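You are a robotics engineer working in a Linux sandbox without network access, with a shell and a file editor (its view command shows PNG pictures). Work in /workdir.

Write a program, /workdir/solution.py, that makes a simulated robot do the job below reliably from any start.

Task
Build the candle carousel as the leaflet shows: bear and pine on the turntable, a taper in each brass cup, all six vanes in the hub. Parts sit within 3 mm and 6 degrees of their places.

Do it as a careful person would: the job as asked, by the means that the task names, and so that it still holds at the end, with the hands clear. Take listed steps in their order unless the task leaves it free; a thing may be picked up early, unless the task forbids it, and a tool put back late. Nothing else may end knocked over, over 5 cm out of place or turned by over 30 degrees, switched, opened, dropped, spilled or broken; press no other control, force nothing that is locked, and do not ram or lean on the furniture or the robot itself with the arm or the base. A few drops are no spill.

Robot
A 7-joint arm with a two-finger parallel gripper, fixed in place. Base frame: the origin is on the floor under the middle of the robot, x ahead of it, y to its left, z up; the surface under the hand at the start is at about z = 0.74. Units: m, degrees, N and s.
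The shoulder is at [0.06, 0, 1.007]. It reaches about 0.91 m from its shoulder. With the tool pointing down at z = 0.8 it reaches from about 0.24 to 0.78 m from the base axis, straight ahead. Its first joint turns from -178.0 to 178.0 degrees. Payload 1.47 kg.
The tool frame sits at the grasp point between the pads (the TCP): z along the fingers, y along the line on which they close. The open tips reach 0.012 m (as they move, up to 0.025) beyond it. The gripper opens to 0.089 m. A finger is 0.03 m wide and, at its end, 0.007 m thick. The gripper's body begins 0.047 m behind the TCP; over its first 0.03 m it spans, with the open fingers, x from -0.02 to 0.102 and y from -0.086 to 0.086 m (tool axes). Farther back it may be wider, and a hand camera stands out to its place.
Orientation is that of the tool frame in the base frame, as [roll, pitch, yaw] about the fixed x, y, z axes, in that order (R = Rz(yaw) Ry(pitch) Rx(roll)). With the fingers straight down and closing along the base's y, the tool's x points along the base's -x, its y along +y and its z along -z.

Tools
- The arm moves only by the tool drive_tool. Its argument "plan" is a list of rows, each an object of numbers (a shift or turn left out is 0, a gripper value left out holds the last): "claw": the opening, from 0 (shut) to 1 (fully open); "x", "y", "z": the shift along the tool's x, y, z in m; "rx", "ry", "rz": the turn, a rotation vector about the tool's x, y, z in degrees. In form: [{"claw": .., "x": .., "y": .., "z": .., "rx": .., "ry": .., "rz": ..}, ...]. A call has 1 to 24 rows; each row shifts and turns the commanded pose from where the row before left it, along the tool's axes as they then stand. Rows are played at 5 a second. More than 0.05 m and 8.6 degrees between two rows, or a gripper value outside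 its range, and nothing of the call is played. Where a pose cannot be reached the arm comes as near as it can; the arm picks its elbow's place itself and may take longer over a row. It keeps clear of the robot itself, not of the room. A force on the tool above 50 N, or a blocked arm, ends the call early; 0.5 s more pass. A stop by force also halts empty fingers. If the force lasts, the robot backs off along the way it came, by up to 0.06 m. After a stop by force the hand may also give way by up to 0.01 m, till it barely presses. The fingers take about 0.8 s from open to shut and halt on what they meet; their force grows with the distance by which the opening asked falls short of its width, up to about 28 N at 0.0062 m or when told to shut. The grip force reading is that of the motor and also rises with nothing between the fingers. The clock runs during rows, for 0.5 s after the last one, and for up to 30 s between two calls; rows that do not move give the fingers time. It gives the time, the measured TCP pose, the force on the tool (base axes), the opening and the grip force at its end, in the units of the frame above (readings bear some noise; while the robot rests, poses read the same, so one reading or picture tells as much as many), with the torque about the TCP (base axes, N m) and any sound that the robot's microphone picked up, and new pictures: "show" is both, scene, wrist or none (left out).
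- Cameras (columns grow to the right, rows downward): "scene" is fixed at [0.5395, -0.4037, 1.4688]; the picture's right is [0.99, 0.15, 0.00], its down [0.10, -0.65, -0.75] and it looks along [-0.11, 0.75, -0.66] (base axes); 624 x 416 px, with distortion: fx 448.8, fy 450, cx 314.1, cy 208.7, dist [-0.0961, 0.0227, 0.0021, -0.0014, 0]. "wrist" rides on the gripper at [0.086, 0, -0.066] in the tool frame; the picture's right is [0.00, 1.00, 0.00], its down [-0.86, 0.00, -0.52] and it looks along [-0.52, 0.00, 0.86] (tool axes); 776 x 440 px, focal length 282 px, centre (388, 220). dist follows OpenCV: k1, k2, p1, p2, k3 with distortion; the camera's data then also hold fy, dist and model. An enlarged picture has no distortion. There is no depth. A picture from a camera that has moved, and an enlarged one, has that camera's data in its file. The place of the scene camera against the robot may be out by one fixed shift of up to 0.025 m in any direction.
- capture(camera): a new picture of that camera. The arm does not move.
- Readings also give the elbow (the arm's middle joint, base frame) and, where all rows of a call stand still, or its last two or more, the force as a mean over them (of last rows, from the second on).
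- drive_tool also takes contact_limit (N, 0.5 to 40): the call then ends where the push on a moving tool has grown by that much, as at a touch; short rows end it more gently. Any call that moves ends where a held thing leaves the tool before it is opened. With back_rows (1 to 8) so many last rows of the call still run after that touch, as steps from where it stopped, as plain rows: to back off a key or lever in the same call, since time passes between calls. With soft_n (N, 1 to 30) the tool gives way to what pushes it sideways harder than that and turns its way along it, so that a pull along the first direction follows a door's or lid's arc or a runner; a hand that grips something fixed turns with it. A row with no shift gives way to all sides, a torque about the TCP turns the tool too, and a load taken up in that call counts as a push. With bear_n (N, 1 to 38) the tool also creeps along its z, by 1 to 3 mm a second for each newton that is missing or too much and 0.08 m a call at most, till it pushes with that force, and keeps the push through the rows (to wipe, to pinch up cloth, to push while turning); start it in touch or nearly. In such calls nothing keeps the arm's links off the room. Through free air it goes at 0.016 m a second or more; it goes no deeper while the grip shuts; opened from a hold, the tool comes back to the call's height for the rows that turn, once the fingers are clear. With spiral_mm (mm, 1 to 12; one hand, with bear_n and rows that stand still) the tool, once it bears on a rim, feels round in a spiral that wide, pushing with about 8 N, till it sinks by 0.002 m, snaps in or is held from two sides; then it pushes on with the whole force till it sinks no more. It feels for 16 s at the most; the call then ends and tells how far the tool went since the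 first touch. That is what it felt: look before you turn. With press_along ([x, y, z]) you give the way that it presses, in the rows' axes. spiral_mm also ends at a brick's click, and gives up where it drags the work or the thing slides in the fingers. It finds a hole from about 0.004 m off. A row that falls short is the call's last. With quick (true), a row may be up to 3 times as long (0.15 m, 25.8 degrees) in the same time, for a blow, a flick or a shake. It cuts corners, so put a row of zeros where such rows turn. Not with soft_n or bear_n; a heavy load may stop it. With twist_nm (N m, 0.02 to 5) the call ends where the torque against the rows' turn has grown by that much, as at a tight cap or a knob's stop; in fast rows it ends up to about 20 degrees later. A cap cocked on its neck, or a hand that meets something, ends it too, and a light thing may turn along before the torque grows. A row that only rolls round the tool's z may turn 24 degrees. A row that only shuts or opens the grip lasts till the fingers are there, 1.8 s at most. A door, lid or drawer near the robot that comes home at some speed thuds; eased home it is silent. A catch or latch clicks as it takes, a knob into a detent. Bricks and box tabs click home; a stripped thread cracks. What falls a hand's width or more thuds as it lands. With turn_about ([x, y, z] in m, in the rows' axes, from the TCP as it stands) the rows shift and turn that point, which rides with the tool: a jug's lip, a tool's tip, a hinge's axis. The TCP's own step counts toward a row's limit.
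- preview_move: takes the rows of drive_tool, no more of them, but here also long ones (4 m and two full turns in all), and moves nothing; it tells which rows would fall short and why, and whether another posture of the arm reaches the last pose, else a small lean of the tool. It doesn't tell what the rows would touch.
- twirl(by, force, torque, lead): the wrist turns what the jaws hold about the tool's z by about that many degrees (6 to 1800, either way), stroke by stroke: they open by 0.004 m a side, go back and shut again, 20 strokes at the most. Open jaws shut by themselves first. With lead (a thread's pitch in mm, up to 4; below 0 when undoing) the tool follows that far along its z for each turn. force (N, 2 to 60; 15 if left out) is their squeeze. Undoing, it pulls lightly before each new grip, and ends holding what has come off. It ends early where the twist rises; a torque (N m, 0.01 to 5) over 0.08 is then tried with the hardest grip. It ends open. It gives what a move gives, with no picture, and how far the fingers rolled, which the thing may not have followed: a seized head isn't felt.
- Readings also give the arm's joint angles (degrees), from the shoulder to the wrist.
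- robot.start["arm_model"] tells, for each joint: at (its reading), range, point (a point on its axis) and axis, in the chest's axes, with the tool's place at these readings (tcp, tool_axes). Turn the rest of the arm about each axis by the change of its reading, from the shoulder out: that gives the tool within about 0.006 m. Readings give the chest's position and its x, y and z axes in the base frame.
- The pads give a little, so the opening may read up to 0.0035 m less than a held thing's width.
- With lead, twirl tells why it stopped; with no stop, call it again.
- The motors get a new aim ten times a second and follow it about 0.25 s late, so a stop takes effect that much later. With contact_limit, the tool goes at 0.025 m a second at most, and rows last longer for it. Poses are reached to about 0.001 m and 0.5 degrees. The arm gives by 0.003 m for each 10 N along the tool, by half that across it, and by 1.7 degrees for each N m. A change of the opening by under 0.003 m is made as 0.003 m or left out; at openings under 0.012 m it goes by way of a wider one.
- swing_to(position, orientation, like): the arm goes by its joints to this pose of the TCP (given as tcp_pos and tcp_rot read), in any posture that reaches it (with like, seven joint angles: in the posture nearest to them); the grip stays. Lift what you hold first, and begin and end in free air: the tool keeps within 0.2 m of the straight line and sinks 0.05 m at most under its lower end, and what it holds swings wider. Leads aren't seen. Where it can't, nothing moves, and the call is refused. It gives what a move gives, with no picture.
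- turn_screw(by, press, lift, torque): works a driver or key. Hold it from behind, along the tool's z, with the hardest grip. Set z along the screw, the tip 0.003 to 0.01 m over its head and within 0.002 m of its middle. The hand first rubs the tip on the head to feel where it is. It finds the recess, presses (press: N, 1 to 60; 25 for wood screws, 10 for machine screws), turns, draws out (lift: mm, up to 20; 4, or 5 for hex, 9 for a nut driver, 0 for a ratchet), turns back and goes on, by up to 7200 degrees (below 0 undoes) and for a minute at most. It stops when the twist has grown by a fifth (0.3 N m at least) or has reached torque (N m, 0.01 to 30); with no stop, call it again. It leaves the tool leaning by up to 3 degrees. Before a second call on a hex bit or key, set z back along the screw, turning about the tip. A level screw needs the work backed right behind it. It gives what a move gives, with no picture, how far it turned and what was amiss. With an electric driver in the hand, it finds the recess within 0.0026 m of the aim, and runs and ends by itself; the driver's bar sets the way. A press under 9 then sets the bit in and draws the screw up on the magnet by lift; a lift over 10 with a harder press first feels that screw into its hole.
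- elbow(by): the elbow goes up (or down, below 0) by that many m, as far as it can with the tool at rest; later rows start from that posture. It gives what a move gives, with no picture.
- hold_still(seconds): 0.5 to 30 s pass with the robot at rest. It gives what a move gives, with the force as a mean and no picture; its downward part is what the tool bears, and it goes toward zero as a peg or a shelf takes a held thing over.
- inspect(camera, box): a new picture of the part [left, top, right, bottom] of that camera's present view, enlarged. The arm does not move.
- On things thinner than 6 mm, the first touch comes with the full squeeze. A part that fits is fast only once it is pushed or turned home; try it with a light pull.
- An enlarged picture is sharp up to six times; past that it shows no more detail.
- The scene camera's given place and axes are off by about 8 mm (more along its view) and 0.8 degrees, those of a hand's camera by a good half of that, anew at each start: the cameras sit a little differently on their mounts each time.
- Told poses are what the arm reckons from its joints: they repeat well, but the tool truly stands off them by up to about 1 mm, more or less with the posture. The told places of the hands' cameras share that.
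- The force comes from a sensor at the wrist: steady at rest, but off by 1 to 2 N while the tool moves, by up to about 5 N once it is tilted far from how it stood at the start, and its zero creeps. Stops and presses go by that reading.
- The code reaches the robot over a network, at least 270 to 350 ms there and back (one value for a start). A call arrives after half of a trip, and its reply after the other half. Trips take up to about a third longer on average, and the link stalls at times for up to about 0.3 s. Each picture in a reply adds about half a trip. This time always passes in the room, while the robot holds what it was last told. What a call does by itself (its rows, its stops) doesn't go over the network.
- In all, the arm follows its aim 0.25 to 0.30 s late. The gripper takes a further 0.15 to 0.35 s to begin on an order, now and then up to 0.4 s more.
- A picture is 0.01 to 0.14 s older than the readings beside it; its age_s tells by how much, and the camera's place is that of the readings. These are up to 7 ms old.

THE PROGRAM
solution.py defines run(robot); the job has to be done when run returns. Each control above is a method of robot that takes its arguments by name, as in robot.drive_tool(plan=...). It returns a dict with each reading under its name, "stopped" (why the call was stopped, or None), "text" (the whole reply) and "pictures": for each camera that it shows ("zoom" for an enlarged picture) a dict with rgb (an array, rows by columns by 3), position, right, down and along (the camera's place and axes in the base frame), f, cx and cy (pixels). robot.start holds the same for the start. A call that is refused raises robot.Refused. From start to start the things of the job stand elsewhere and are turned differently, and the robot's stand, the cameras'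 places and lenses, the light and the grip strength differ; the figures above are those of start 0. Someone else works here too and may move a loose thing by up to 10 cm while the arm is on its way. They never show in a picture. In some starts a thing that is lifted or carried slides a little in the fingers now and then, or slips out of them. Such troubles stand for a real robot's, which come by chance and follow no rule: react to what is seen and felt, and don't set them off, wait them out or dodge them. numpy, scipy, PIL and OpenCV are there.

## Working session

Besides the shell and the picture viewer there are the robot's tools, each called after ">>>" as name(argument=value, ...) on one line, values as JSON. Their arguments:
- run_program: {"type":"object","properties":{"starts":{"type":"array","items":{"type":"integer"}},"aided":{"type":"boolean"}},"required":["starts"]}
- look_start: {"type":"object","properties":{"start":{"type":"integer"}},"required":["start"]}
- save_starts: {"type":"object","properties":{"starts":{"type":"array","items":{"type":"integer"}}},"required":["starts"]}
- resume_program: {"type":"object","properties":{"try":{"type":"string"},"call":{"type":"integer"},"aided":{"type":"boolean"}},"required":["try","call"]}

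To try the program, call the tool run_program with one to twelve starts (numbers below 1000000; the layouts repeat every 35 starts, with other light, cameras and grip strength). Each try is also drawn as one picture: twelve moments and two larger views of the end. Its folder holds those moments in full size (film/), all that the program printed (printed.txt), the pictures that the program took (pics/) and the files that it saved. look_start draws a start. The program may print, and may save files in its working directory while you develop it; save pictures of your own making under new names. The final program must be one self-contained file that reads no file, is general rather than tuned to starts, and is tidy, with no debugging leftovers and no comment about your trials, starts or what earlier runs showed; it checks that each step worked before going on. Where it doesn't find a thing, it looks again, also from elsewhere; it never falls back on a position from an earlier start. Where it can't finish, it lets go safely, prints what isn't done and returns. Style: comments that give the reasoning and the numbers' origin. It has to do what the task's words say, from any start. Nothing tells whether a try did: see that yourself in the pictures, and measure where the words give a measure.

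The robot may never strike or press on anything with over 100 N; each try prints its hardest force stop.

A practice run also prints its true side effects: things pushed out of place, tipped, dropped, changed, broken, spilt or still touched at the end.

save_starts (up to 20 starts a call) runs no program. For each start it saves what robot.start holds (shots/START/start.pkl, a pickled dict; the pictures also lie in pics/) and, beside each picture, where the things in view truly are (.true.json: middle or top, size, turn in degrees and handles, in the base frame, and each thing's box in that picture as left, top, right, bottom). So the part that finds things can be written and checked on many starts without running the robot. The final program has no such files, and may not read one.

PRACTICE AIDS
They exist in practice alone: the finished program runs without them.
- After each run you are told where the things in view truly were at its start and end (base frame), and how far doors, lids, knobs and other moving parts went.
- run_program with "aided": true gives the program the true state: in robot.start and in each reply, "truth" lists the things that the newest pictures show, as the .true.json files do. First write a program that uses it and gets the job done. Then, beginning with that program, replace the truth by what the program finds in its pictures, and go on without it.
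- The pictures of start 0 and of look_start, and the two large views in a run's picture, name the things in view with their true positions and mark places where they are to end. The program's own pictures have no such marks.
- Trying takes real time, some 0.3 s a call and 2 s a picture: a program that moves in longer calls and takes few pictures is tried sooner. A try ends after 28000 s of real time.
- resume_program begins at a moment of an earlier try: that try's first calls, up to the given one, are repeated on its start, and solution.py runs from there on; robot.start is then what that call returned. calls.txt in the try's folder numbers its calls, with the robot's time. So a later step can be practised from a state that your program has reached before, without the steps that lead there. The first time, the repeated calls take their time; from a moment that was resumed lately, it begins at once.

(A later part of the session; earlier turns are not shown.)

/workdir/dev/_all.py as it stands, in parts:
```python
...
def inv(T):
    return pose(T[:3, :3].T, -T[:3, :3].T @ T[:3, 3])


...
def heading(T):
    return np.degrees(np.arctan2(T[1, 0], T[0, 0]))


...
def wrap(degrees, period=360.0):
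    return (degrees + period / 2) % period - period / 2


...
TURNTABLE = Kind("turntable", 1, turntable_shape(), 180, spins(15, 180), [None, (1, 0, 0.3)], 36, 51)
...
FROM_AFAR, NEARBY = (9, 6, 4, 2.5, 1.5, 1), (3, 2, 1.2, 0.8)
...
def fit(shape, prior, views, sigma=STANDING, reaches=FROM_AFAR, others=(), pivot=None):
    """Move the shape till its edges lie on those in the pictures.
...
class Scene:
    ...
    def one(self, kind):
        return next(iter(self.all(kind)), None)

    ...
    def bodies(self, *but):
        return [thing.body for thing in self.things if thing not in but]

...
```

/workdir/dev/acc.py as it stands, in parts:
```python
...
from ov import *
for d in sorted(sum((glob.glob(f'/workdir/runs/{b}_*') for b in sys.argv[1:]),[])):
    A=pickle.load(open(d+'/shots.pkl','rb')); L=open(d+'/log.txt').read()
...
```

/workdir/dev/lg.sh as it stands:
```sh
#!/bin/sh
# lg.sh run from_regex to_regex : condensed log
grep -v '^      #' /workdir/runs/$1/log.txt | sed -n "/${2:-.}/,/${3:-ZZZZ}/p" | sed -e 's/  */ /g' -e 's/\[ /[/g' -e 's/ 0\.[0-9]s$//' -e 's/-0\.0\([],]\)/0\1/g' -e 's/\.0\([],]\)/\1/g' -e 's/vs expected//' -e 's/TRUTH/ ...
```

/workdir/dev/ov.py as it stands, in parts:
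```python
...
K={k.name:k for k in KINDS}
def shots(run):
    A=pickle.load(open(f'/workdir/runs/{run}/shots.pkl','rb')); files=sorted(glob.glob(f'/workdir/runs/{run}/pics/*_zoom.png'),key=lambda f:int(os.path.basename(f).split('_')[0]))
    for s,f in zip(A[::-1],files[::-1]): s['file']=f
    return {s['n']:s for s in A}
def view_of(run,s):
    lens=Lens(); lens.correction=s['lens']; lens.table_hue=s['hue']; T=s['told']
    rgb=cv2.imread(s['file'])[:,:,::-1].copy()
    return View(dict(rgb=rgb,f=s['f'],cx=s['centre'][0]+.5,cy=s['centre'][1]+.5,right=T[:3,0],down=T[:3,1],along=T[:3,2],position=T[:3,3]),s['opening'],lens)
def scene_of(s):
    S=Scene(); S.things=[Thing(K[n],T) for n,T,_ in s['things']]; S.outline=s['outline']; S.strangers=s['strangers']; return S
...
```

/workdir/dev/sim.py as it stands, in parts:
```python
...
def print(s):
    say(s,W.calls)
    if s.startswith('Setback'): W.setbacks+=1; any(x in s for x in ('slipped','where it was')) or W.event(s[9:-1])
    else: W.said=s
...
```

```bash
cd /workdir; cat src/00_head.py src/40_arm.py; cat dev/spy.py
```

```text
"""Build the candle carousel in the order of its leaflet.

Turntable on the pin, bear and pine in its rings, tapers in the cups, hub on the
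spigot, three alternate vanes, then the other three.

Everything is found with the hand camera: a survey from above gives rough places,
and models of the parts are then fitted to the edges in enlarged pictures. Each
part is looked at just before it is taken, again in the fingers together with the
seat it goes into, and once more after it is let go.
"""
import collections
import contextlib
import functools
import itertools

import cv2
import numpy as np
from scipy import ndimage
from scipy.spatial import ConvexHull, cKDTree
from scipy.spatial.transform import Rotation


class Setback(Exception):
    """A step went wrong in a way that a fresh look and another attempt may mend."""


# ---------------------------------------------------------------------------
# The hand and the arm
# ---------------------------------------------------------------------------

FULL_OPENING = 0.089
# The hand camera in the tool frame, as given with the robot (it looks 31 degrees inward).
MOUNT = shift(0.0865, 0, -0.0663) @ rot("y", -31.1) @ rot("z", 90)
# The mast of the robot's stand, from the shoulder; the arm's links stop 0.11 m short of it.
MAST, MAST_GAP = np.array([-0.16, 0.14]), 0.11


def fingertip(opening):
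    """How far the tips stand beyond the TCP: 12 mm when open, swinging on 55 mm links."""
    return 0.012 + np.sqrt(0.055 ** 2 - (opening / 2 - 0.009) ** 2) - 0.042


def hand_boxes(opening):
    """Boxes (low corner, high corner) round the half of the hand with y >= 0."""
    y, z = opening / 2 / MM, fingertip(opening) / MM
    return MM * np.array([
        [(-15, y, z - 40), (15, y + 7, z)],                     # pad
        [(-9, y, z - 52), (9, y + 13, z - 8)],                  # plate behind it
        [(-14, y, z - 52), (14, y + 20, z - 35)],               # its hinge
        [(-16, 0, -47), (16, y + 32, z - 46)],                  # links, widening upward
        [(-16, 0, -105), (16, min(y + 53, 87), z - 54)],
        [(-20, 0, -80), (20, 52, -47)],                         # housing
        [(-28, 0, -152), (28, 52, -77)],
        [(-50, 0, -125), (0, 20, -83)],                         # connector
        [(75, 0, -94), (114, 14, -55)],                         # camera
        [(0, 0, -160), (100, 20, -85)],                         # its bracket
        [(-46, 0, -290), (46, 46, -150)]])                      # wrist


def box_clearance(boxes, points):
    """Distance from the boxes, mirrored in y, to each point (tool frame); below 0 within."""
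    folded = np.c_[points[:, 0], np.abs(points[:, 1]), points[:, 2]][:, None]
    low = np.where(boxes[:, 0] == 0, -1, boxes[:, 0]) * (0, 1, 0) + boxes[:, 0] * (1, 0, 1)
    outside = np.maximum(low - folded, folded - boxes[:, 1])
    return (np.sqrt((np.maximum(outside, 0) ** 2).sum(2)) + np.minimum(outside.max(2), 0)).min(1)


def box_corners(boxes):
    """Eight corners of each box and of its mirror image."""
    pick = np.array(list(itertools.product((0, 1), repeat=3)))
    corners = boxes[:, pick, np.arange(3)]
    return np.r_[corners, corners * (1, -1, 1)]


def pointing_down(yaw, tilt=0.0):
    """Tool axes with x towards `yaw` and the fingers tilted from straight down towards it."""
    return rot("z", yaw) @ rot("x", 180) @ rot("y", tilt)


class Kinematics:
    """The arm's chain from robot.start, for many postures at once (radians)."""

    def __init__(self, start):
        model, chest = start["arm_model"], np.array(start["chest position"])
        self.zero, self.limits = np.radians(model["at"]), np.radians(model["range"])
        self.points, self.axes = model["point"] + chest, unit(np.array(model["axis"]))
        self.tool = pose(Rotation.from_matrix(np.transpose(model["tool_axes"])).as_matrix(),
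                         model["tcp"] + chest)
        self.shoulder = self.points[1]
        # Narrower than the joints allow: the elbow stays over the stand and upright; the arm is
        # straight with joint 4 near 22 and folded at 170; a forearm rolled far is near a flip; a
        # wrist bent farther brings the camera against the forearm.
        self.limits[1:6] = np.radians([(-48, 110), (-55, 55), (27, 168), (-88, 88), (-80, 140)])

    def forward(self, q):
        """Tool poses, and a point on and the direction of each joint's axis."""
        R, t = np.tile(np.eye(3), (len(q), 1, 1)), np.zeros((len(q), 3))
        points, axes = np.zeros((2, len(q), 7, 3))
        for j in range(7):
            points[:, j], axes[:, j] = R @ self.points[j] + t, R @ self.axes[j]
            R = R @ Rotation.from_rotvec(np.outer(q[:, j] - self.zero[j], self.axes[j])).as_matrix()
            t = points[:, j] - R @ self.points[j]
        T = np.tile(np.eye(4), (len(q), 1, 1))
        T[:, :3, :3], T[:, :3, 3] = R, t
        return T @ self.tool, points, axes

    def inverse(self, poses, seed=None):
        """Elbow-up postures for the poses, and the room left to the nearest limit (degrees;
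        2 mm from the mast count as one)."""
        poses = np.reshape(poses, (-1, 4, 4))
        if seed is None:
            wrist = poses[:, :3, 3] - 0.25 * poses[:, :3, 2] - self.shoulder
            q = np.tile(np.radians([0, 25, 0, 85, 0, 60, 0]), (len(poses), 1))
            q[:, 0] = np.arctan2(wrist[:, 1], wrist[:, 0])
            left = np.swapaxes(self.forward(q)[0], 1, 2)[:, :3, :3] @ poses[:, :3, :3]
            q[:, 6] = np.arctan2(left[:, 1, 0] - left[:, 0, 1], left[:, 0, 0] + left[:, 1, 1])
        else:
            q = np.array(seed, float) * np.ones((len(poses), 1))
        # A faint pull keeps the elbow upright (joint 3) and the forearm unrolled (joint 5), and a
        # stronger one keeps joint 1 from turning the upper arm towards the mast.
        pull, farthest = np.array([0, 0, 2e-4, 0, 2e-5, 0, 0]), np.radians(95) * np.eye(7)[0]
        for step in range(24):
            T, points, axes = self.forward(q)
            miss = np.c_[poses[:, :3, 3] - T[:, :3, 3],
                         0.2 * turn_vector(poses[:, :3, :3] @ np.swapaxes(T[:, :3, :3], 1, 2))]
            J = np.concatenate([np.cross(axes, T[:, None, :3, 3] - points), 0.2 * axes], 2)
            weight = (pull + 1e-3 * (q > farthest) * (farthest > 0)) * (step < 18)
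            change = np.linalg.solve(J @ np.swapaxes(J, 1, 2) + (weight + 1e-4)[:, None] * np.eye(7),
                                     J @ miss[..., None] - (weight * (q - farthest))[..., None])[..., 0]
            q += change / np.maximum(1, np.abs(change).max(1) / 0.4)[:, None]
            q[:, 3] = np.maximum(q[:, 3], np.radians(23))
        if seed is None:
            q[:, 6] = wrap(q[:, 6], 2 * np.pi)
        room = np.degrees(np.minimum(q - self.limits[:, 0], self.limits[:, 1] - q)).min(1)
        links = np.concatenate([np.linspace(points[:, j], points[:, j + 2], 8) for j in (1, 3)])
        apart = np.linalg.norm(links[..., :2] - self.shoulder[:2] - MAST, axis=2).min(0)
        room = np.minimum(room, (apart - MAST_GAP) / (2 * MM))
        # With joints 2 and 6 both near 0 the arm is singular, and rows throw it about.
        room = np.minimum(room, np.degrees(np.hypot(q[:, 1], q[:, 5])) - 15)
        return q, np.where(np.linalg.norm(miss, axis=1) < MM, room, -99)

    def swings(self, start, end):
        """Postures that cut a way by the joints into short swings. Where the tool would stray 0.2 m
        from the straight line or sink 0.05 m, swing_to makes for some other posture; these keep
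        within 0.4 of both."""
        track = self.forward(np.linspace(start, end, 9))[0][:, :3, 3]
        line = np.linspace(track[0], track[-1], 9)
        if (np.linalg.norm(track - line, axis=1).max() < 0.08 and track[:, 2].min() > line[:, 2].min() - 0.02
                and np.abs(end - start).max() < np.radians(120)):
            return [end]
        return self.swings(start, (start + end) / 2) + self.swings((start + end) / 2, end)

    def link_spheres(self, q):
        """Centres of 60 mm spheres that cover the forearm and the wrist."""
        points = self.forward(q)[1]
        share = np.linspace(0, 1, 7)[:, None]
        forearm = points[:, None, 3] * (1 - share) + points[:, None, 5] * share
        return np.concatenate([forearm, points[:, None, 5:7].mean(2)], 1)


def between(A, B, step=0.04):
    """Poses along the straight line from A (left out) to B, within a row's limits."""
    distance, angle = gap(A, B)
    count = int(max(1, np.ceil(distance / step), np.ceil(angle / 8)))
    change = np.r_[B[:3, 3] - A[:3, 3], turn_vector(B[:3, :3] @ A[:3, :3].T)]
    return [nudge(A, change * (k + 1) / count) for k in range(count)]


class Arm:
    """Moves the tool. Rows count from the commanded pose, so that is tracked as `aim`.

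    The tool stands off its told pose by up to 1 mm, with the posture. Each picture tells
    where it is by the camera's reckoning, and `error` carries that on to the moves nearby.
    """

    def __init__(self, robot):
        self.robot, self.chain = robot, Kinematics(robot.start)
        self.load, self.error = None, np.eye(4)
        self.slips = []  # where parts have left the fingers
        self.note(robot.start)
        self.aim = self.pose

    def note(self, reply):
        self.pose = pose(Rotation.from_euler("xyz", reply["tcp_rot"], degrees=True).as_matrix(),
                         reply["tcp_pos"]) @ self.error
        self.joints, self.opening = np.radians(reply["joint angles"]), reply["width"]
        return reply["stopped"]

    def correct(self, tool):
        change = inv(self.pose) @ tool
        self.pose, self.aim, self.error = tool, self.aim @ change, self.error @ change

    def follow(self, poses, **options):
        """Play the poses as rows. Tells whether a touch ended them early."""
        poses = [T for A, B in zip([self.aim, *poses], poses) for T in between(A, B, 0.045)]
        for first in range(0, len(poses), 24):
            batch, rows = poses[first:first + 24], []
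            for A, B in zip([self.aim, *batch], batch):
                step = inv(A) @ B
                values = np.r_[step[:3, 3], np.degrees(turn_vector(step[:3, :3]))]
                rows.append(dict(zip(("x", "y", "z", "rx", "ry", "rz"), values.tolist())))
            stopped = self.note(self.robot.drive_tool(plan=rows, **options))
            if stopped:
                # The aim stays on the rows' line, as far along it as the tool got.
                line = [T for A, B in zip([self.aim, *batch], batch) for T in between(A, B, MM / 4)]
                batch = [min(line, key=lambda T: np.dot(gap(T, self.pose), (1, 0.002)))]
            if self.arrive(batch[-1], stopped, "contact_limit" in options):
                return True
        return False

    def arrive(self, aim, stopped, feeling=False):
        """Take stock after a move. Beyond the joints' dead band (1 mm, 0.5 degrees) the
        reading is trusted over the tracked aim, whose small errors add up on long ways."""
        distance, angle = gap(aim, self.pose)
        self.aim = pose((self.pose if angle > 0.8 else aim)[:3, :3],
                        (self.pose if distance > 1.5 * MM else aim)[:3, 3])
        if self.load and ("left" in str(stopped) or self.opening < 3 * MM):
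            name, self.load = self.load.kind.name, None
            self.slips.append(self.pose[:3, 3])
            raise Setback(f"the {name} slipped out of the fingers")
        if (stopped and not feeling) or distance > 12 * MM or angle > 4:
            raise Setback(f"the arm fell short: {stopped or 'out of reach'}")
        return bool(stopped)

    def move(self, goal, step=0.04, **options):
        return self.follow(between(self.aim, goal, step) + [goal], **options)

    def settle(self, goal):
        """Come closer over or under the goal than the joints' dead band allows in one move."""
        self.move(goal, 4 * MM)
        for _ in range(3):
            miss = goal[:3, 3] - self.pose[:3, 3]
            if np.hypot(*miss[:2]) < 0.35 * MM:
                break
            self.move(shift(*miss[:2]) @ self.aim)

    def swing(self, goal, joints):
        """Go by the joints, which also undoes the elbow's drift; by rows if that is refused."""
        angles = Rotation.from_matrix(goal[:3, :3]).as_euler("xyz", degrees=True)
        try:
            reply = self.robot.swing_to(position=goal[:3, 3].tolist(), orientation=angles.tolist(),
                                        like=np.degrees(joints).tolist())
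        except self.robot.Refused:
            way = self.chain.forward(np.linspace(self.joints, joints, 12)[1:-1])[0]
            self.follow([*way, goal])
        else:
            self.error = np.eye(4)
            self.arrive(goal, self.note(reply))
            if np.abs(np.subtract(*self.chain.link_spheres(np.array([self.joints, joints])))).max() > 0.08:
                raise Setback("the arm took another posture than was asked for")

    def grip(self, opening):
        """Open or shut the fingers; the second row gives them time to come to rest."""
        claw = float(np.clip(opening / FULL_OPENING, 0, 1))
        self.note(self.robot.drive_tool(plan=[{"claw": claw}, {"claw": claw}]))

    def wait(self):
        """Stand still for a moment, to learn whether the load is still there."""
        self.arrive(self.aim, self.note(self.robot.hold_still(seconds=0.5)))


# ---- development logging ----
import pickle, traceback, time, sys
np.set_printoptions(precision=1,suppress=True,linewidth=200)
LOG=open('log.txt','w',buffering=1); STATE=dict(n=0,clock=0,truth=[],shots=[],depth=0)
def log(*a): LOG.write(' '.join(str(x) for x in a)+'\n')
def eul(T): return Rotation.from_matrix(T[:3,:3]).as_euler('xyz',degrees=True)
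def ps(T): return f"{(T[:3,3]*1e3).round(1).tolist()} {eul(T).round(1).tolist()}"
TN={'vane':'carousel vane','candle block':'block','vane holder':'holder'}
def versus(kind,T):
    c=apply(T,kind.shape.centre if kind is not TAPER else (0,0,.0425)); t=[t for t in STATE['truth'] if TN.get(kind.name,kind.name) in t['name']]
    if not t: return ''
    t=min(t,key=lambda t:np.linalg.norm(c-t['centre']))
    return f"TRUTH d{(c-t['centre'])*1e3} yaw {wrap(heading(T)-t['yaw'],kind.period or 1):.0f} tilt {lean(T):.0f}/{t['tilt']}"
class Spy:
    def __init__(s,robot): s.robot=robot; s.start=robot.start; s.Refused=robot.Refused
    def __getattr__(s,name):
        def call(**kw):
            STATE['n']+=1; n=STATE['n']
            try: r=getattr(s.robot,name)(**kw)
            except s.Refused as e:
                log(f'      #{n} {name} REFUSED {e}'); raise
            if r.get('truth'): STATE['truth']=r['truth']
            if 'tcp_pos' in r:
                STATE['clock']=r['clock']
                log(f"      #{n} {name[:5]} t{r['clock']} n{len(kw.get('plan',[]))} {r['tcp_pos']} {r['tcp_rot']} w{r['width']} F{r['wrist_force']} q{[round(x) for x in r['joint angles']]} {r['text'][:r['text'].find('clock')][:200]!r}"+(f" SOUND {r['text'][r['text'].find('sound'):][:80]!r}" if 'sound' in r['text'] else ''))
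            else: log(f"      #{n} {name} {kw.get('box')}")
            return r
        return call
def trace(cls,name,before=None,after=None):
    f=getattr(cls,name)
    def g(self,*a,**k):
        t0=time.process_time(); x=before(self,*a,**k) if before else None
        r=f(self,*a,**k)
        if after: after(self,r,x,time.process_time()-t0,*a,**k)
        return r
    setattr(cls,name,g)
def dump(): pickle.dump(STATE['shots'],open('shots.pkl','wb'))
def snapshot(self,v,x,dt,*a,**k):
    L=self.arm.load
    STATE['shots'].append(dict(n=STATE['n'],tool=v.tool,opening=self.arm.opening,lens=self.lens.correction,hue=self.lens.table_hue,told=v.told,f=v.f,centre=v.centre,outline=self.scene.outline,strangers=self.scene.strangers,
        things=[(t.kind.name,t.pose,t.parent is not None) for t in self.scene.things],load=L and (L.kind.name,L.local,self.expected_hold),truth=STATE['truth'],joints=self.arm.joints))
trace(Lookout,'picture',after=snapshot)
def refitted(self,F,T0,dt,thing,views):
    log(f"    refit {thing.kind.name} s{F.support:.2f} seen{F.seen:.1f}/{len(views)} moved {(F.pose-T0)[:3,3]*1e3} {gap(F.pose,T0)[1]:.1f}deg",
        f"misfit {thing.misfit(thing.parent.pose@thing.seat)[0]*1e3:.1f}mm {thing.misfit(thing.parent.pose@thing.seat)[1]:.1f}deg" if thing.parent else '',versus(thing.kind,F.pose),f'{dt:.1f}s')
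trace(Scene,'refit',lambda s,t,v:t.pose,refitted)
trace(Scene,'reconsider',after=lambda s,F,x,dt,t,f,top:log(f"  reconsider {t.kind.name} {f.support:.2f}->{F.support:.2f} {versus(t.kind,F.pose)} {dt:.0f}s"))
trace(Scene,'search',lambda s,*a:len(s.things),lambda s,r,n,dt,kind,top,e:log(f"    search {kind.name} effort{e} +{len(s.things)-n} {dt:.0f}s",[ps(t.pose) for t in s.things[n:]]))
def held(self,r,x,dt,view):
    L=self.arm.load; F=fit(L.kind.shape,L.pose,[type('V',(View,),{'__init__':lambda s:s.__dict__.update(view.__dict__,own=view.own[:1])})()],reaches=(),others=self.scene.bodies())
    D=L.local@inv(x); log(f"    hold {L.kind.name} s{F.support:.2f} seen{F.seen:.2f} vs expected {ps(D)} {'SLID' if x is not self.expected_hold else ''} {versus(L.kind,L.pose)}")
trace(Lookout,'check_hold',lambda s,v:s.expected_hold,held)
def planned(self,P,x,dt,part,*a,**k):
    log(f"    plan {part.kind.name} cost {P.cost:.1f} {dt:.1f}s",*(() if P.grasp is None else (f"grasp {ps(P.grasp.tool)} w{P.grasp.width*1e3:.1f}",'seat' if P.goal.home else 'TABLE',ps(P.goal.pose))))
trace(Planner,'plan',after=planned)
trace(Lookout,'calibrate',after=lambda s,r,x,dt,v:log('  calibrated',ps(s.lens.correction),s.scene.one(BASE) and versus(BASE,s.scene.one(BASE).pose)))
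trace(Lookout,'calibrate_near',after=lambda s,r,x,dt:log('  calibrated near',ps(s.lens.correction)))
trace(Lookout,'survey',lambda s:log('SURVEY t',STATE['clock']),lambda s,r,x,dt:(dump(),log(f'  surveyed {dt:.0f}s missing',[k.name for k in s.scene.missing()],'strangers',len(s.scene.strangers)//10)))
trace(Lookout,'audit',lambda s:log('  AUDIT'))
trace(Lookout,'find_carousel',lambda s,c:log('  find_carousel'))
trace(Lookout,'study',lambda s,t:log('  study',t.kind.name,ps(t.pose)))
trace(Builder,'advance',lambda s,k:log('STEP',k.name,'t',STATE['clock'],'call',STATE['n']),lambda s,r,x,dt,k:(dump(),log('  built' if r else '  NOT built',f'{dt:.0f}s cpu')))
for _n in ('take','approach','insert','put_down'): trace(Builder,_n,lambda s,*a,_n=_n:log('  '+_n))
def went(self,r,x,dt,goal,step=0,**k):
    if step==1.5*MM: log(f"  lowered: touched {r} short {(self.pose-goal)[:3,3]*1e3}")
trace(Arm,'move',after=went)
trace(Arm,'settle',after=lambda s,r,x,dt,g:log(f"    settled {(s.pose-g)[:3,3]*1e3} {gap(s.pose,g)[1]:.1f}deg"))
_print=print
def print(*a): log('PRINT',*a,'t',STATE['clock'],'call',STATE['n']); str(a[0]).startswith('Setback') or _print(*a)
_run=run
def run(robot):
    try: _run(Spy(robot))
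    except Exception: log(traceback.format_exc()); _print('CRASH',traceback.format_exc()[-300:])
    dump()
```

```bash
cd /workdir; grep -n 'IN_SEAT\|^STANDING\|^FREE\|UNMOVED\|^NEARBY\|^FROM_AFAR' src/*.py | head -30; sed -n '/^def fit(/,/^def calibrate/p' src/50_vision.py; cat dev/ov.py | head -50; cat src/30_kit.py | sed -n '/^class Kind/,$p'
```

```text
src/50_vision.py:263:STANDING = (15, 15, 0.6, 0.15, 0.15, 25)
src/50_vision.py:265:FREE = (15, 15, 12, 30, 30, 30)
src/50_vision.py:266:IN_SEAT = (2, 2, 2, 3, 3, 4)
src/50_vision.py:267:UNMOVED = (0.5, 0.5, 0.5, 0.3, 0.3, 0.3)
src/50_vision.py:269:FROM_AFAR, NEARBY = (9, 6, 4, 2.5, 1.5, 1), (3, 2, 1.2, 0.8)
src/60_scene.py:146:    return max(found, fit(kind.shape, twin, views, IN_SEAT, NEARBY, others), key=worth)
src/60_scene.py:255:            sigma = STANDING if thing.standing else IN_SEAT if kind is TAPER and lean(prior) < 6 else FREE
src/60_scene.py:259:            seat, sigma = thing.parent.pose @ thing.seat, PLAY.get(kind, IN_SEAT)
src/60_scene.py:360:        return ([(T, IN_SEAT) for T in seats if not self.overlaps(kind, T)]
src/60_scene.py:370:            if sigma is IN_SEAT:
src/80_lookout.py:162:        newest = fit(thing.kind.shape, thing.pose, views[-1:], UNMOVED, NEARBY[2:], self.scene.bodies(thing))
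src/80_lookout.py:203:        left, moved = (merit(fit(thing.kind.shape, T, [view], IN_SEAT, FROM_AFAR[1:]))
def fit(shape, prior, views, sigma=STANDING, reaches=FROM_AFAR, others=(), pivot=None):
    """Move the shape till its edges lie on those in the pictures.

    support is the share of its edges that the pictures bear out; seen counts the views,
    each by the share of the edges that it shows.
    """
    T = prior
    stiffness = stiffness_of(sigma, np.eye(4) if pivot is None else shift(*-T[:3, 3]) @ pivot)
    for reach in (*reaches, None):
        found = [Edges(shape, T, view, (reach or 1) * MM, others) for view in views]
        found = [edges for edges in found if edges.count >= 6]
        if not found:
            return Fit(T, 0.0, 0.0)
        if reach is None:
            borne_out, total = sum(edges.support() for edges in found)
            return Fit(T, borne_out / total, sum(edges.share for edges in found))
        G = np.vstack([edges.gradient() for edges in found])
        arm = np.vstack([edges.points for edges in found]) - T[:3, 3]
        T = nudge(T, robust_step(
            np.c_[G, np.cross(arm, G)], np.concatenate([edges.offset for edges in found]),
            np.concatenate([edges.weight() for edges in found]),
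            np.concatenate([np.full(edges.count, edges.noise) for edges in found]),
            reach * MM, stiffness, offset_to(T, prior)))


def calibrate(lens, shape, T, views, others=(), reaches=(12, 12, *FROM_AFAR)):
# ov.py run cols n1 n2 ... -> v.jpg overlay of the program's model on its pictures
from lib import *
K={k.name:k for k in KINDS}
def shots(run):
    A=pickle.load(open(f'/workdir/runs/{run}/shots.pkl','rb')); files=sorted(glob.glob(f'/workdir/runs/{run}/pics/*_zoom.png'),key=lambda f:int(os.path.basename(f).split('_')[0]))
    for s,f in zip(A[::-1],files[::-1]): s['file']=f
    return {s['n']:s for s in A}
def view_of(run,s):
    lens=Lens(); lens.correction=s['lens']; lens.table_hue=s['hue']; T=s['told']
    rgb=cv2.imread(s['file'])[:,:,::-1].copy()
    return View(dict(rgb=rgb,f=s['f'],cx=s['centre'][0]+.5,cy=s['centre'][1]+.5,right=T[:3,0],down=T[:3,1],along=T[:3,2],position=T[:3,3]),s['opening'],lens)
def scene_of(s):
    S=Scene(); S.things=[Thing(K[n],T) for n,T,_ in s['things']]; S.outline=s['outline']; S.strangers=s['strangers']; return S
if __name__=='__main__':
    run=sys.argv[1]; A=shots(run); ims=[]; cols=int(sys.argv[2])
    for n in sys.argv[3:]:
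        raw=n.endswith('r'); s=A[int(n.strip('r'))]; v=view_of(run,s); B=scene_of(s).bodies()
        if s['load']: B.append((K[s['load'][0]].shape,v.tool@s['load'][2]))
        im=v.rgb[:,:,::-1].copy()
        if not raw:
            for b in B: overlay(v,[b],im,[x for x in B if x is not b])
        ims.append(im if cols<=2 else cv2.resize(im,None,fx=2/cols,fy=2/cols,interpolation=cv2.INTER_AREA))
    mont(ims,cols,'v.jpg')
class Kind:
    """A sort of thing.

    period: the turn about z after which it looks the same (0 if it is round).
    doubts: moves that change its looks so little that a fit has to try each of them.
    downs:  the sides that it may rest on, the usual one first; None is standing upright.
            flips counts the quarter turns from each of them to the usual one.
    slack:  how far it may lean when it is let go, and still fall onto that side.
    entry:  how far (mm) it sinks from first touching its seat to sitting in it.
    nose:   the point (mm) that meets the seat first.
    """

    def __init__(self, name, count, shape, period, doubts=(np.eye(4),), downs=(None,), slack=0,
                 entry=0, nose=(0, 0, 0)):
        self.name, self.count, self.shape = name, count, shape
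        self.period, self.doubts, self.slack = period, doubts, slack
        self.rests = [np.eye(4) if down is None else shape.resting(down) for down in downs]
        self.flips = [round(lean(rest @ inv(self.rests[0])) / 90) for rest in self.rests]
        self.entry, self.nose = entry * MM, np.array(nose) * MM
        # Propped on something it may lean any way. These are close enough together for a fit.
        askew = [rot("y", angle) @ spin for angle in range(25, 180, 26) for spin in spins(45, period or 1)]
        self.attitudes = self.rests + [shift(z=-apply(T, shape.corners)[:, 2].min()) @ T for T in askew]


def rolled(angle):
    """A vane's turn about the middle line of its shank."""
    return shift(z=6 * MM) @ rot("x", angle) @ shift(z=-6 * MM)


# A vane may lie propped on something, rolled and pitched about the middle of its blade.
PROPPED = [shift(0.07, 0, 0.006) @ rot("y", pitch) @ rot("x", roll) @ shift(-0.07, 0, -0.006)
           for pitch in (0, 14, -14, -28) for roll in (0, 25, -25)]
# The taper's point, and the turn about the middle of its straight part that swaps its ends.
POINT = Shape("amber").lathe([(4, 79), (3, 83)]).done(1.5)
END_FOR_END = shift(z=78 * MM) @ rot("x", 180)
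BASE = Kind("base", 1, base_shape(), 120, spins(15, 120))
TURNTABLE = Kind("turntable", 1, turntable_shape(), 180, spins(15, 180), [None, (1, 0, 0.3)], 36, 51)
# A fallen figure mostly lies flat, but it is thick enough to stay on any edge of its outline.
BEAR = Kind("bear", 1, bear_shape(), 360, spins(180, 360),
            [None, (0, 1, 0), (0, -1, 0), (-1, 0, 0), (0.9, 0, -0.5), (-0.9, 0, -0.5), (0.9, 0, 0.5),
             (0, 0, 1)], 18, 5.7)
PINE = Kind("pine", 1, pine_shape(), 180, downs=[None, (0, 1, 0), (1, 0, 0.3), (1, 0, -0.3)],
            slack=18, entry=5.7)
TAPER = Kind("taper", 3, taper_shape(), 0, downs=[None, (1, 0, 0)], entry=15)
HUB = Kind("hub", 1, hub_shape(), 60, spins(15, 60), [None, (1, 0, 0), (0, 0, 1)], 9, 16)
VANE = Kind("vane", 6, vane_shape(), 360, PROPPED, [(0, 0, -1), (0, 1, 0), (0, -0.5, 0.87)], 27, 13,
            nose=(0, 0, -13))
BLOCK = Kind("candle block", 1, block_shape(), 180)
HOLDER = Kind("vane holder", 2, holder_shape(), 360,
              [spin @ shift(y=y * MM) for spin in spins(180, 360) for y in (0, -14, 14)])
LEAFLET = Kind("leaflet", 1, leaflet_shape(), 360)
# In the order of the search: what is easy to tell comes first, and then explains the rest.
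KINDS = (BASE, LEAFLET, TURNTABLE, HUB, TAPER, HOLDER, BLOCK, BEAR, PINE, VANE)
# The steps of the leaflet: each kind of part, what it goes onto, and the seats there.
STEPS = {TURNTABLE: (BASE, [WASHER]), BEAR: (TURNTABLE, RINGS), PINE: (TURNTABLE, RINGS),
         TAPER: (BASE, CUPS), HUB: (TURNTABLE, [COLLAR]), VANE: (HUB, SOCKETS)}
# Where the kit keeps some of its parts.
STORES = {VANE: (HOLDER, SLOTS), TAPER: (BLOCK, BORES)}
```

```bash
cd /workdir; cat > dev/yaw1.py <<'EOF'
from ov import *
rows=[]
for d in sorted(sum((glob.glob(f'/workdir/runs/{b}_*') for b in sys.argv[1:]),[])):
    run=d.split('/')[-1]; A=shots(run); L=list(A.values())
    for name,per in (('bear',360),('pine',180)):
        E=[];first=None
        for i,s in enumerate(L):
            f=[t for t in s['truth'] if name in t['name']]; tt=[t for t in s['truth'] if 'turntable' in t['name']]
            if f and tt and any(n==name and p for n,T,p in s['things']):
                v=np.subtract(f[0]['centre'],tt[0]['centre']); ring=tt[0]['yaw']+180*(abs(wrap(np.degrees(np.arctan2(v[1],v[0]))-tt[0]['yaw']))>90)
                E.append(wrap(f[0]['yaw']-(ring-90),per))
                if first is None: first=i; ty=(f[0]['yaw'],tt[0]['yaw'])
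        if first is None or first+1>=len(L): continue
        s=L[first]; v=view_of(run,s); nx=L[first+1]
        T={n:T for n,T,p in s['things']}; T1={n:T for n,T,p in nx['things']}
        if name not in T1: continue
        S=scene_of(nx); th=S.one(K[name]); tt=S.one(TURNTABLE)
        own=wrap(heading(inv(tt.pose)@th.pose)+90,180)
        prior=T1['turntable']@inv(T['turntable'])@T[name]
        out=[]
        for sg in ((2,2,2,3,3,4),(1,1,1,1,1,10)):
            F=fit(th.kind.shape,prior,[v],sg,NEARBY,S.bodies(th)); out.append(wrap(heading(inv(tt.pose)@F.pose)+90,180))
        rows.append((np.mean(E[:3]),own,*out))
        print(run[4:],name,f"true {np.mean(E[:3]):4.1f} own {own:4.1f} alt",np.round(out,1),f"s{F.support:.2f} seen {F.seen:.2f} tt err {wrap(heading(tt.pose)-ty[1],180):.1f}")
R=np.array(rows); print('rms true',R[:,0].std(),[ (round(float(np.sqrt(((R[:,k]-R[:,0])**2).mean())),2)) for k in (1,2,3)])
EOF
dev/py yaw1.py 020 021 022 023 | awk '{ if ($4+0>=2.5 || $4+0<=-2.5 || $1=="rms" || ($4-$6)^2>4) print }'
```

```text
start149 pine true  3.0 own -0.4 alt [-0.4 -0.4] s0.00 seen 0.00 tt err 1.5
start163 bear true -4.0 own -0.6 alt [-0.6 -0.9] s0.44 seen 0.58 tt err -3.1
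start165 pine true  4.0 own  1.5 alt [1.4 1.6] s0.67 seen 0.66 tt err 0.4
start193 pine true  4.0 own  1.3 alt [1.5 3.7] s0.58 seen 0.65 tt err 0.1
rms true 1.3914219205637213 [0.98, 0.98, 0.9]
```

```bash
cd /workdir; for r in 020_start163 020_start165 021_start193 020_start149; do echo == $r; k=pine; [ $r = 020_start163 ] && k=bear; W=135 dev/lg.sh $r "STEP $k" "  built" | tail -22 | grep -v 'plan\|find_c'; done
```

```text
== 020_start163
 approach
 hold bear s0.65 seen0.20  [0.4,-0.2,0.7] [-0.5,0.5,0.2] T d[0.9 -1.3 -0.8] yaw -0 tilt 1/0
 refit base s0.66 seen0.6/1 moved [-0.2 -0.2 -0.1] 0.4deg T d[1.1 -1.1 0.1] yaw -1 tilt 0/0
 refit turntable s0.56 seen0.9/1 moved [0.1 0.1 0.1] 1.0deg misfit 0.3mm 0.1deg T d[2. -0.7 0.1] yaw 2 tilt 0/0
 hold bear s0.67 seen0.21  [0.4,-0.1,0.7] [-0.4,0.3,0.2] T d[0.8 -1.1 -1.8] yaw -0 tilt 1/0
 refit turntable s0.60 seen0.9/1 moved [-0. 0.1 -0. ] 0.0deg misfit 0.3mm 0.1deg T d[2. -0.6 0.1] yaw 2 tilt 0/0
 hold bear s0.61 seen0.21  [0.2,0,0.5] [-0.1,0.9,0] T d[0.4 -1. -1.1] yaw -0 tilt 1/0
 refit turntable s0.62 seen1.9/2 moved [0. 0.1 0.1] 0.3deg misfit 0.5mm 0.1deg T d[2. -0.5 0.1] yaw 2 tilt 0/0
 hold bear s0.58 seen0.21  [0.2,0,0.4] [0,0.8,0] T d[1. -0.5 -1.1] yaw -0 tilt 0/1
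 refit turntable s0.65 seen2.8/3 moved [0. 0.1 0.1] 0.4deg misfit 0.6mm 0.1deg T d[2.2 -0.4 0.2] yaw 1 tilt 0/0
 hold bear s0.65 seen0.22  [0.7,0,0.7] [0,-0.9,0] T d[0.4 -1. -0.5] yaw 0 tilt 2/1
 refit turntable s0.67 seen3.6/4 moved [-0. 0. -0.] 0.1deg misfit 0.6mm 0.1deg T d[2.1 -0.3 0.2] yaw 1 tilt 0/0
 insert
 settled [-0.1 0.1 -0.3] 0.2deg
 lowered: touched True short [-0.1 0.2 1.4]
 refit turntable s0.72 seen0.7/1 moved [-0.2 -0.2 -0.2] 0.7deg misfit 0.5mm 0.1deg T d[1.8 -0.6 0. ] yaw -3 tilt 0/0
 refit bear s0.49 seen0.6/1 moved [0.7 0.2 -0.7] 0.7deg misfit 1.0mm 0.7deg T d[0.5 -1.6 -0.9] yaw 0 tilt 0/0
 study bear [456.5,259.8,772.8] [0,0.3,-142.7]
 refit turntable s0.71 seen1.2/2 moved [-0.1 0. 0.2] 0.8deg misfit 0.6mm 0.0deg T d[1.8 -0.6 0.2] yaw -2 tilt 0/0
 refit bear s0.70 seen1.5/2 moved [0.3 0.2 0.6] 0.9deg misfit 1.1mm 1.6deg T d[1.1 -0.9 -0.2] yaw 0 tilt 0/0
 built 8s cpu
== 020_start165
 refit pine s0.77 seen3.7/5 moved [0. 0. 0.] 0.0deg T d[0.5 0.8 -0.3] yaw -0 tilt 0/0
 hold pine s0.77 seen0.30  [0,-0.1,-0.2] [-0.2,-0.7,0.1] T d[0.2 0.7 -0.1] yaw -0 tilt 1/0
 approach
 hold pine s0.64 seen0.30  [1.8,0.1,0.6] [0.1,-3.6,0.3] SLID T d[-0.4 1.5 -1.1] yaw -0 tilt 3/1
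 refit base s0.72 seen0.6/1 moved [0.3 0.1 -0.1] 0.1deg T d[-0.3 0.5 0.5] yaw -0 tilt 0/0
 refit turntable s0.79 seen0.7/1 moved [-0.4 -0.2 0.1] 0.5deg misfit 0.6mm 0.1deg T d[0.1 0.8 0.5] yaw 0 tilt 0/0
 hold pine s0.63 seen0.30  [-0.1,0,-0.1] [0,0.3,0] T d[-0.3 0.7 -1.2] yaw -0 tilt 3/1
 refit turntable s0.79 seen0.7/1 moved [0. 0. -0.] 0.2deg misfit 0.5mm 0.1deg T d[0.2 0.8 0.5] yaw 1 tilt 0/0
 hold pine s0.63 seen0.30  [-0.3,0,-0.2] [0,0.6,0] T d[0.7 0.9 -1.2] yaw -0 tilt 0/3
 refit turntable s0.74 seen1.6/2 moved [0. -0.1 0.1] 0.8deg misfit 0.5mm 0.1deg T d[0.3 0.8 0.6] yaw -0 tilt 0/0
 hold pine s0.66 seen0.30  [0,0.1,0] [0.2,-0.1,-0.2] T d[0.2 1.2 -0.8] yaw -0 tilt 1/3
 refit turntable s0.76 seen2.4/3 moved [-0. 0.1 0.1] 0.8deg misfit 0.5mm 0.1deg T d[0.3 0.8 0.7] yaw -1 tilt 0/0
 hold pine s0.73 seen0.30  [-1.4,-0.1,-0.6] [-0.2,1.9,0.1] T d[-0.6 0.9 -0.4] yaw 0 tilt 2/3
 refit turntable s0.77 seen3.1/4 moved [0. 0.1 -0.1] 0.2deg misfit 0.5mm 0.1deg T d[0.3 0.9 0.6] yaw -1 tilt 0/0
 insert
 settled [0.5 -0. 0.4] 0.3deg
 lowered: touched False short [0.6 0.6 1.8]
 refit turntable s0.84 seen0.7/1 moved [0.3 -0.3 0. ] 2.9deg misfit 0.1mm 0.0deg T d[0.7 0.5 0.6] yaw 0 tilt 0/0
 refit pine s0.65 seen0.7/1 moved [-0.4 0.5 -0.2] 1.5deg misfit 0.7mm 1.5deg T d[-0.2 0.7 -0.2] yaw -2 tilt 0/0
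 built 4s cpu
== 021_start193
 hold pine s0.77 seen0.24  [0.2,0.1,0] [0.3,-0.5,-0.2] T d[0.1 -0.4 -0.7] yaw 0 tilt 0/0
 refit base s0.67 seen0.6/1 moved [-0. -0.2 0. ] 0.2deg T d[1. -0.8 0.5] yaw -0 tilt 0/0
 refit turntable s0.69 seen0.8/1 moved [-0.1 0.1 -0. ] 0.5deg misfit 0.2mm 0.2deg T d[0.5 -0.6 0.5] yaw 1 tilt 0/0
 hold pine s0.77 seen0.24  [0.2,0.1,0] [0.3,-0.5,-0.2] T d[-0. -0.5 -0.7] yaw 0 tilt 0/0
 refit turntable s0.70 seen0.8/1 moved [-0. -0. -0.] 0.3deg misfit 0.3mm 0.2deg T d[0.5 -0.6 0.5] yaw 2 tilt 0/0
 hold pine s0.77 seen0.24  [0.1,0.1,0.1] [0.2,0.2,-0.1] T d[0.3 -0.4 -1.3] yaw -1 tilt 1/1
 refit turntable s0.69 seen1.6/2 moved [-0. 0.1 0. ] 0.0deg misfit 0.3mm 0.2deg T d[0.5 -0.5 0.5] yaw 2 tilt 0/0
 hold pine s0.79 seen0.24  [-0.2,0.1,-0.1] [0.3,0.5,-0.2] T d[0.1 0.1 -1. ] yaw -0 tilt 0/0
 refit turntable s0.65 seen2.4/3 moved [0. 0.2 0. ] 0.3deg misfit 0.4mm 0.2deg T d[0.5 -0.2 0.6] yaw 1 tilt 0/0
 hold pine s0.68 seen0.24  [0.3,0,0.1] [0.1,-0.9,-0.1] T d[0. -0.8 -1.2] yaw -1 tilt 1/1
 refit turntable s0.67 seen3.2/4 moved [-0.1 0.1 0.1] 0.4deg misfit 0.6mm 0.2deg T d[0.5 -0.1 0.7] yaw 1 tilt 0/0
 insert
 settled [0.6 -0.3 -0.1] 0.1deg
 lowered: touched True short [-0.5 1.5 4.3]
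 refit turntable s0.78 seen0.7/1 moved [0.3 -0.3 -0.1] 2.8deg misfit 0.2mm 0.2deg T d[0.9 0.5 0.6] yaw 0 tilt 0/0
 refit pine s0.55 seen0.6/1 moved [-0.1 0.4 -0.5] 1.4deg misfit 0.7mm 1.4deg T d[0.3 0.7 -0.6] yaw -3 tilt 1/0
 study pine [412.7,386.7,773.5] [-0.4,-0.4,43.5]
 refit turntable s0.76 seen1.3/2 moved [-0. -0.2 -0. ] 0.8deg misfit 0.2mm 0.2deg T d[1.2 0.1 0.5] yaw -1 tilt 0/0
 refit pine s0.65 seen1.4/2 moved [-0.2 -0.3 0.2] 2.4deg misfit 0.5mm 3.8deg T d[0.7 0.5 -0.2] yaw -1 tilt 0/0
 refit pine s0.63 seen2.1/3 moved [0. -0.1 0.1] 0.7deg misfit 0.4mm 4.4deg T d[0.8 0.5 -0.1] yaw -0 tilt 0/0
 built 7s cpu
== 020_start149
 refit taper s0.63 seen4.2/5 moved [0. 1. 0.2] 0.7deg T d[0.5 0.2 1.5] yaw -0 tilt 1/0
 hold taper s0.37 seen0.79  [-0.1,-0.1,0.8] [-0.4,1,0] T d[0.2 1. 0.7] yaw -0 tilt 1/0
 approach
 hold taper s0.63 seen0.79  [-0.1,0.1,1] [0.1,1,0] T d[0.1 -0.5 -0.1] yaw 0 tilt 0/1
 refit base s0.57 seen0.8/1 moved [-0.3 -0.6 -0. ] 0.3deg T d[-0.3 -0.3 0.7] yaw 1 tilt 0/0
 refit turntable s0.70 seen0.7/1 moved [0.1 0.3 -0. ] 0.7deg misfit 0.2mm 0.1deg T d[-0. 0.5 0.9] yaw 1 tilt 0/0
 hold taper s0.58 seen0.88  [-0.1,0.2,1] [0.1,1.1,-0.1] T d[0.2 -0.5 -0.2] yaw 0 tilt 1/1
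 refit base s0.59 seen0.8/1 moved [0.1 0.2 -0. ] 0.3deg T d[-0.1 -0.1 0.7] yaw 0 tilt 0/0
 hold taper s0.62 seen0.76  [0,0,1] [-0.2,1,0] T d[0.2 -0.5 0.1] yaw 0 tilt 0/0
 refit base s0.59 seen1.6/2 moved [0.1 -0.2 -0.1] 0.1deg T d[-0. -0.3 0.6] yaw 1 tilt 0/0
 hold taper s0.59 seen0.86  [-0.1,0.2,0.9] [0.1,1,-0.1] T d[0.1 -0.8 -0.3] yaw 0 tilt 0/0
 refit base s0.56 seen2.3/3 moved [0.1 -0.2 -0.1] 0.0deg T d[0.1 -0.5 0.5] yaw 1 tilt 0/0
 hold taper s0.57 seen0.77  [-0.1,0,0.9] [-0.2,1.2,0] T d[0.3 -1. 0. ] yaw 0 tilt 0/0
 refit base s0.53 seen3.0/4 moved [0.3 -0.2 -0.1] 0.0deg T d[0.3 -0.6 0.4] yaw 0 tilt 0/0 1.2s
 insert
 settled [0.3 0. 0.5] 0.4deg
 lowered: touched False short [-0.1 0.3 1.3]
 refit base s0.70 seen0.6/1 moved [0.4 0.1 0. ] 0.5deg T d[0.7 -0.5 0.4] yaw 1 tilt 0/0
 refit taper s0.76 seen0.7/1 moved [0. 0.7 0. ] 0.8deg misfit 0.7mm 0.8deg T d[0.4 -0.3 0.5] yaw -0 tilt 1/0
 built 8s cpu
```

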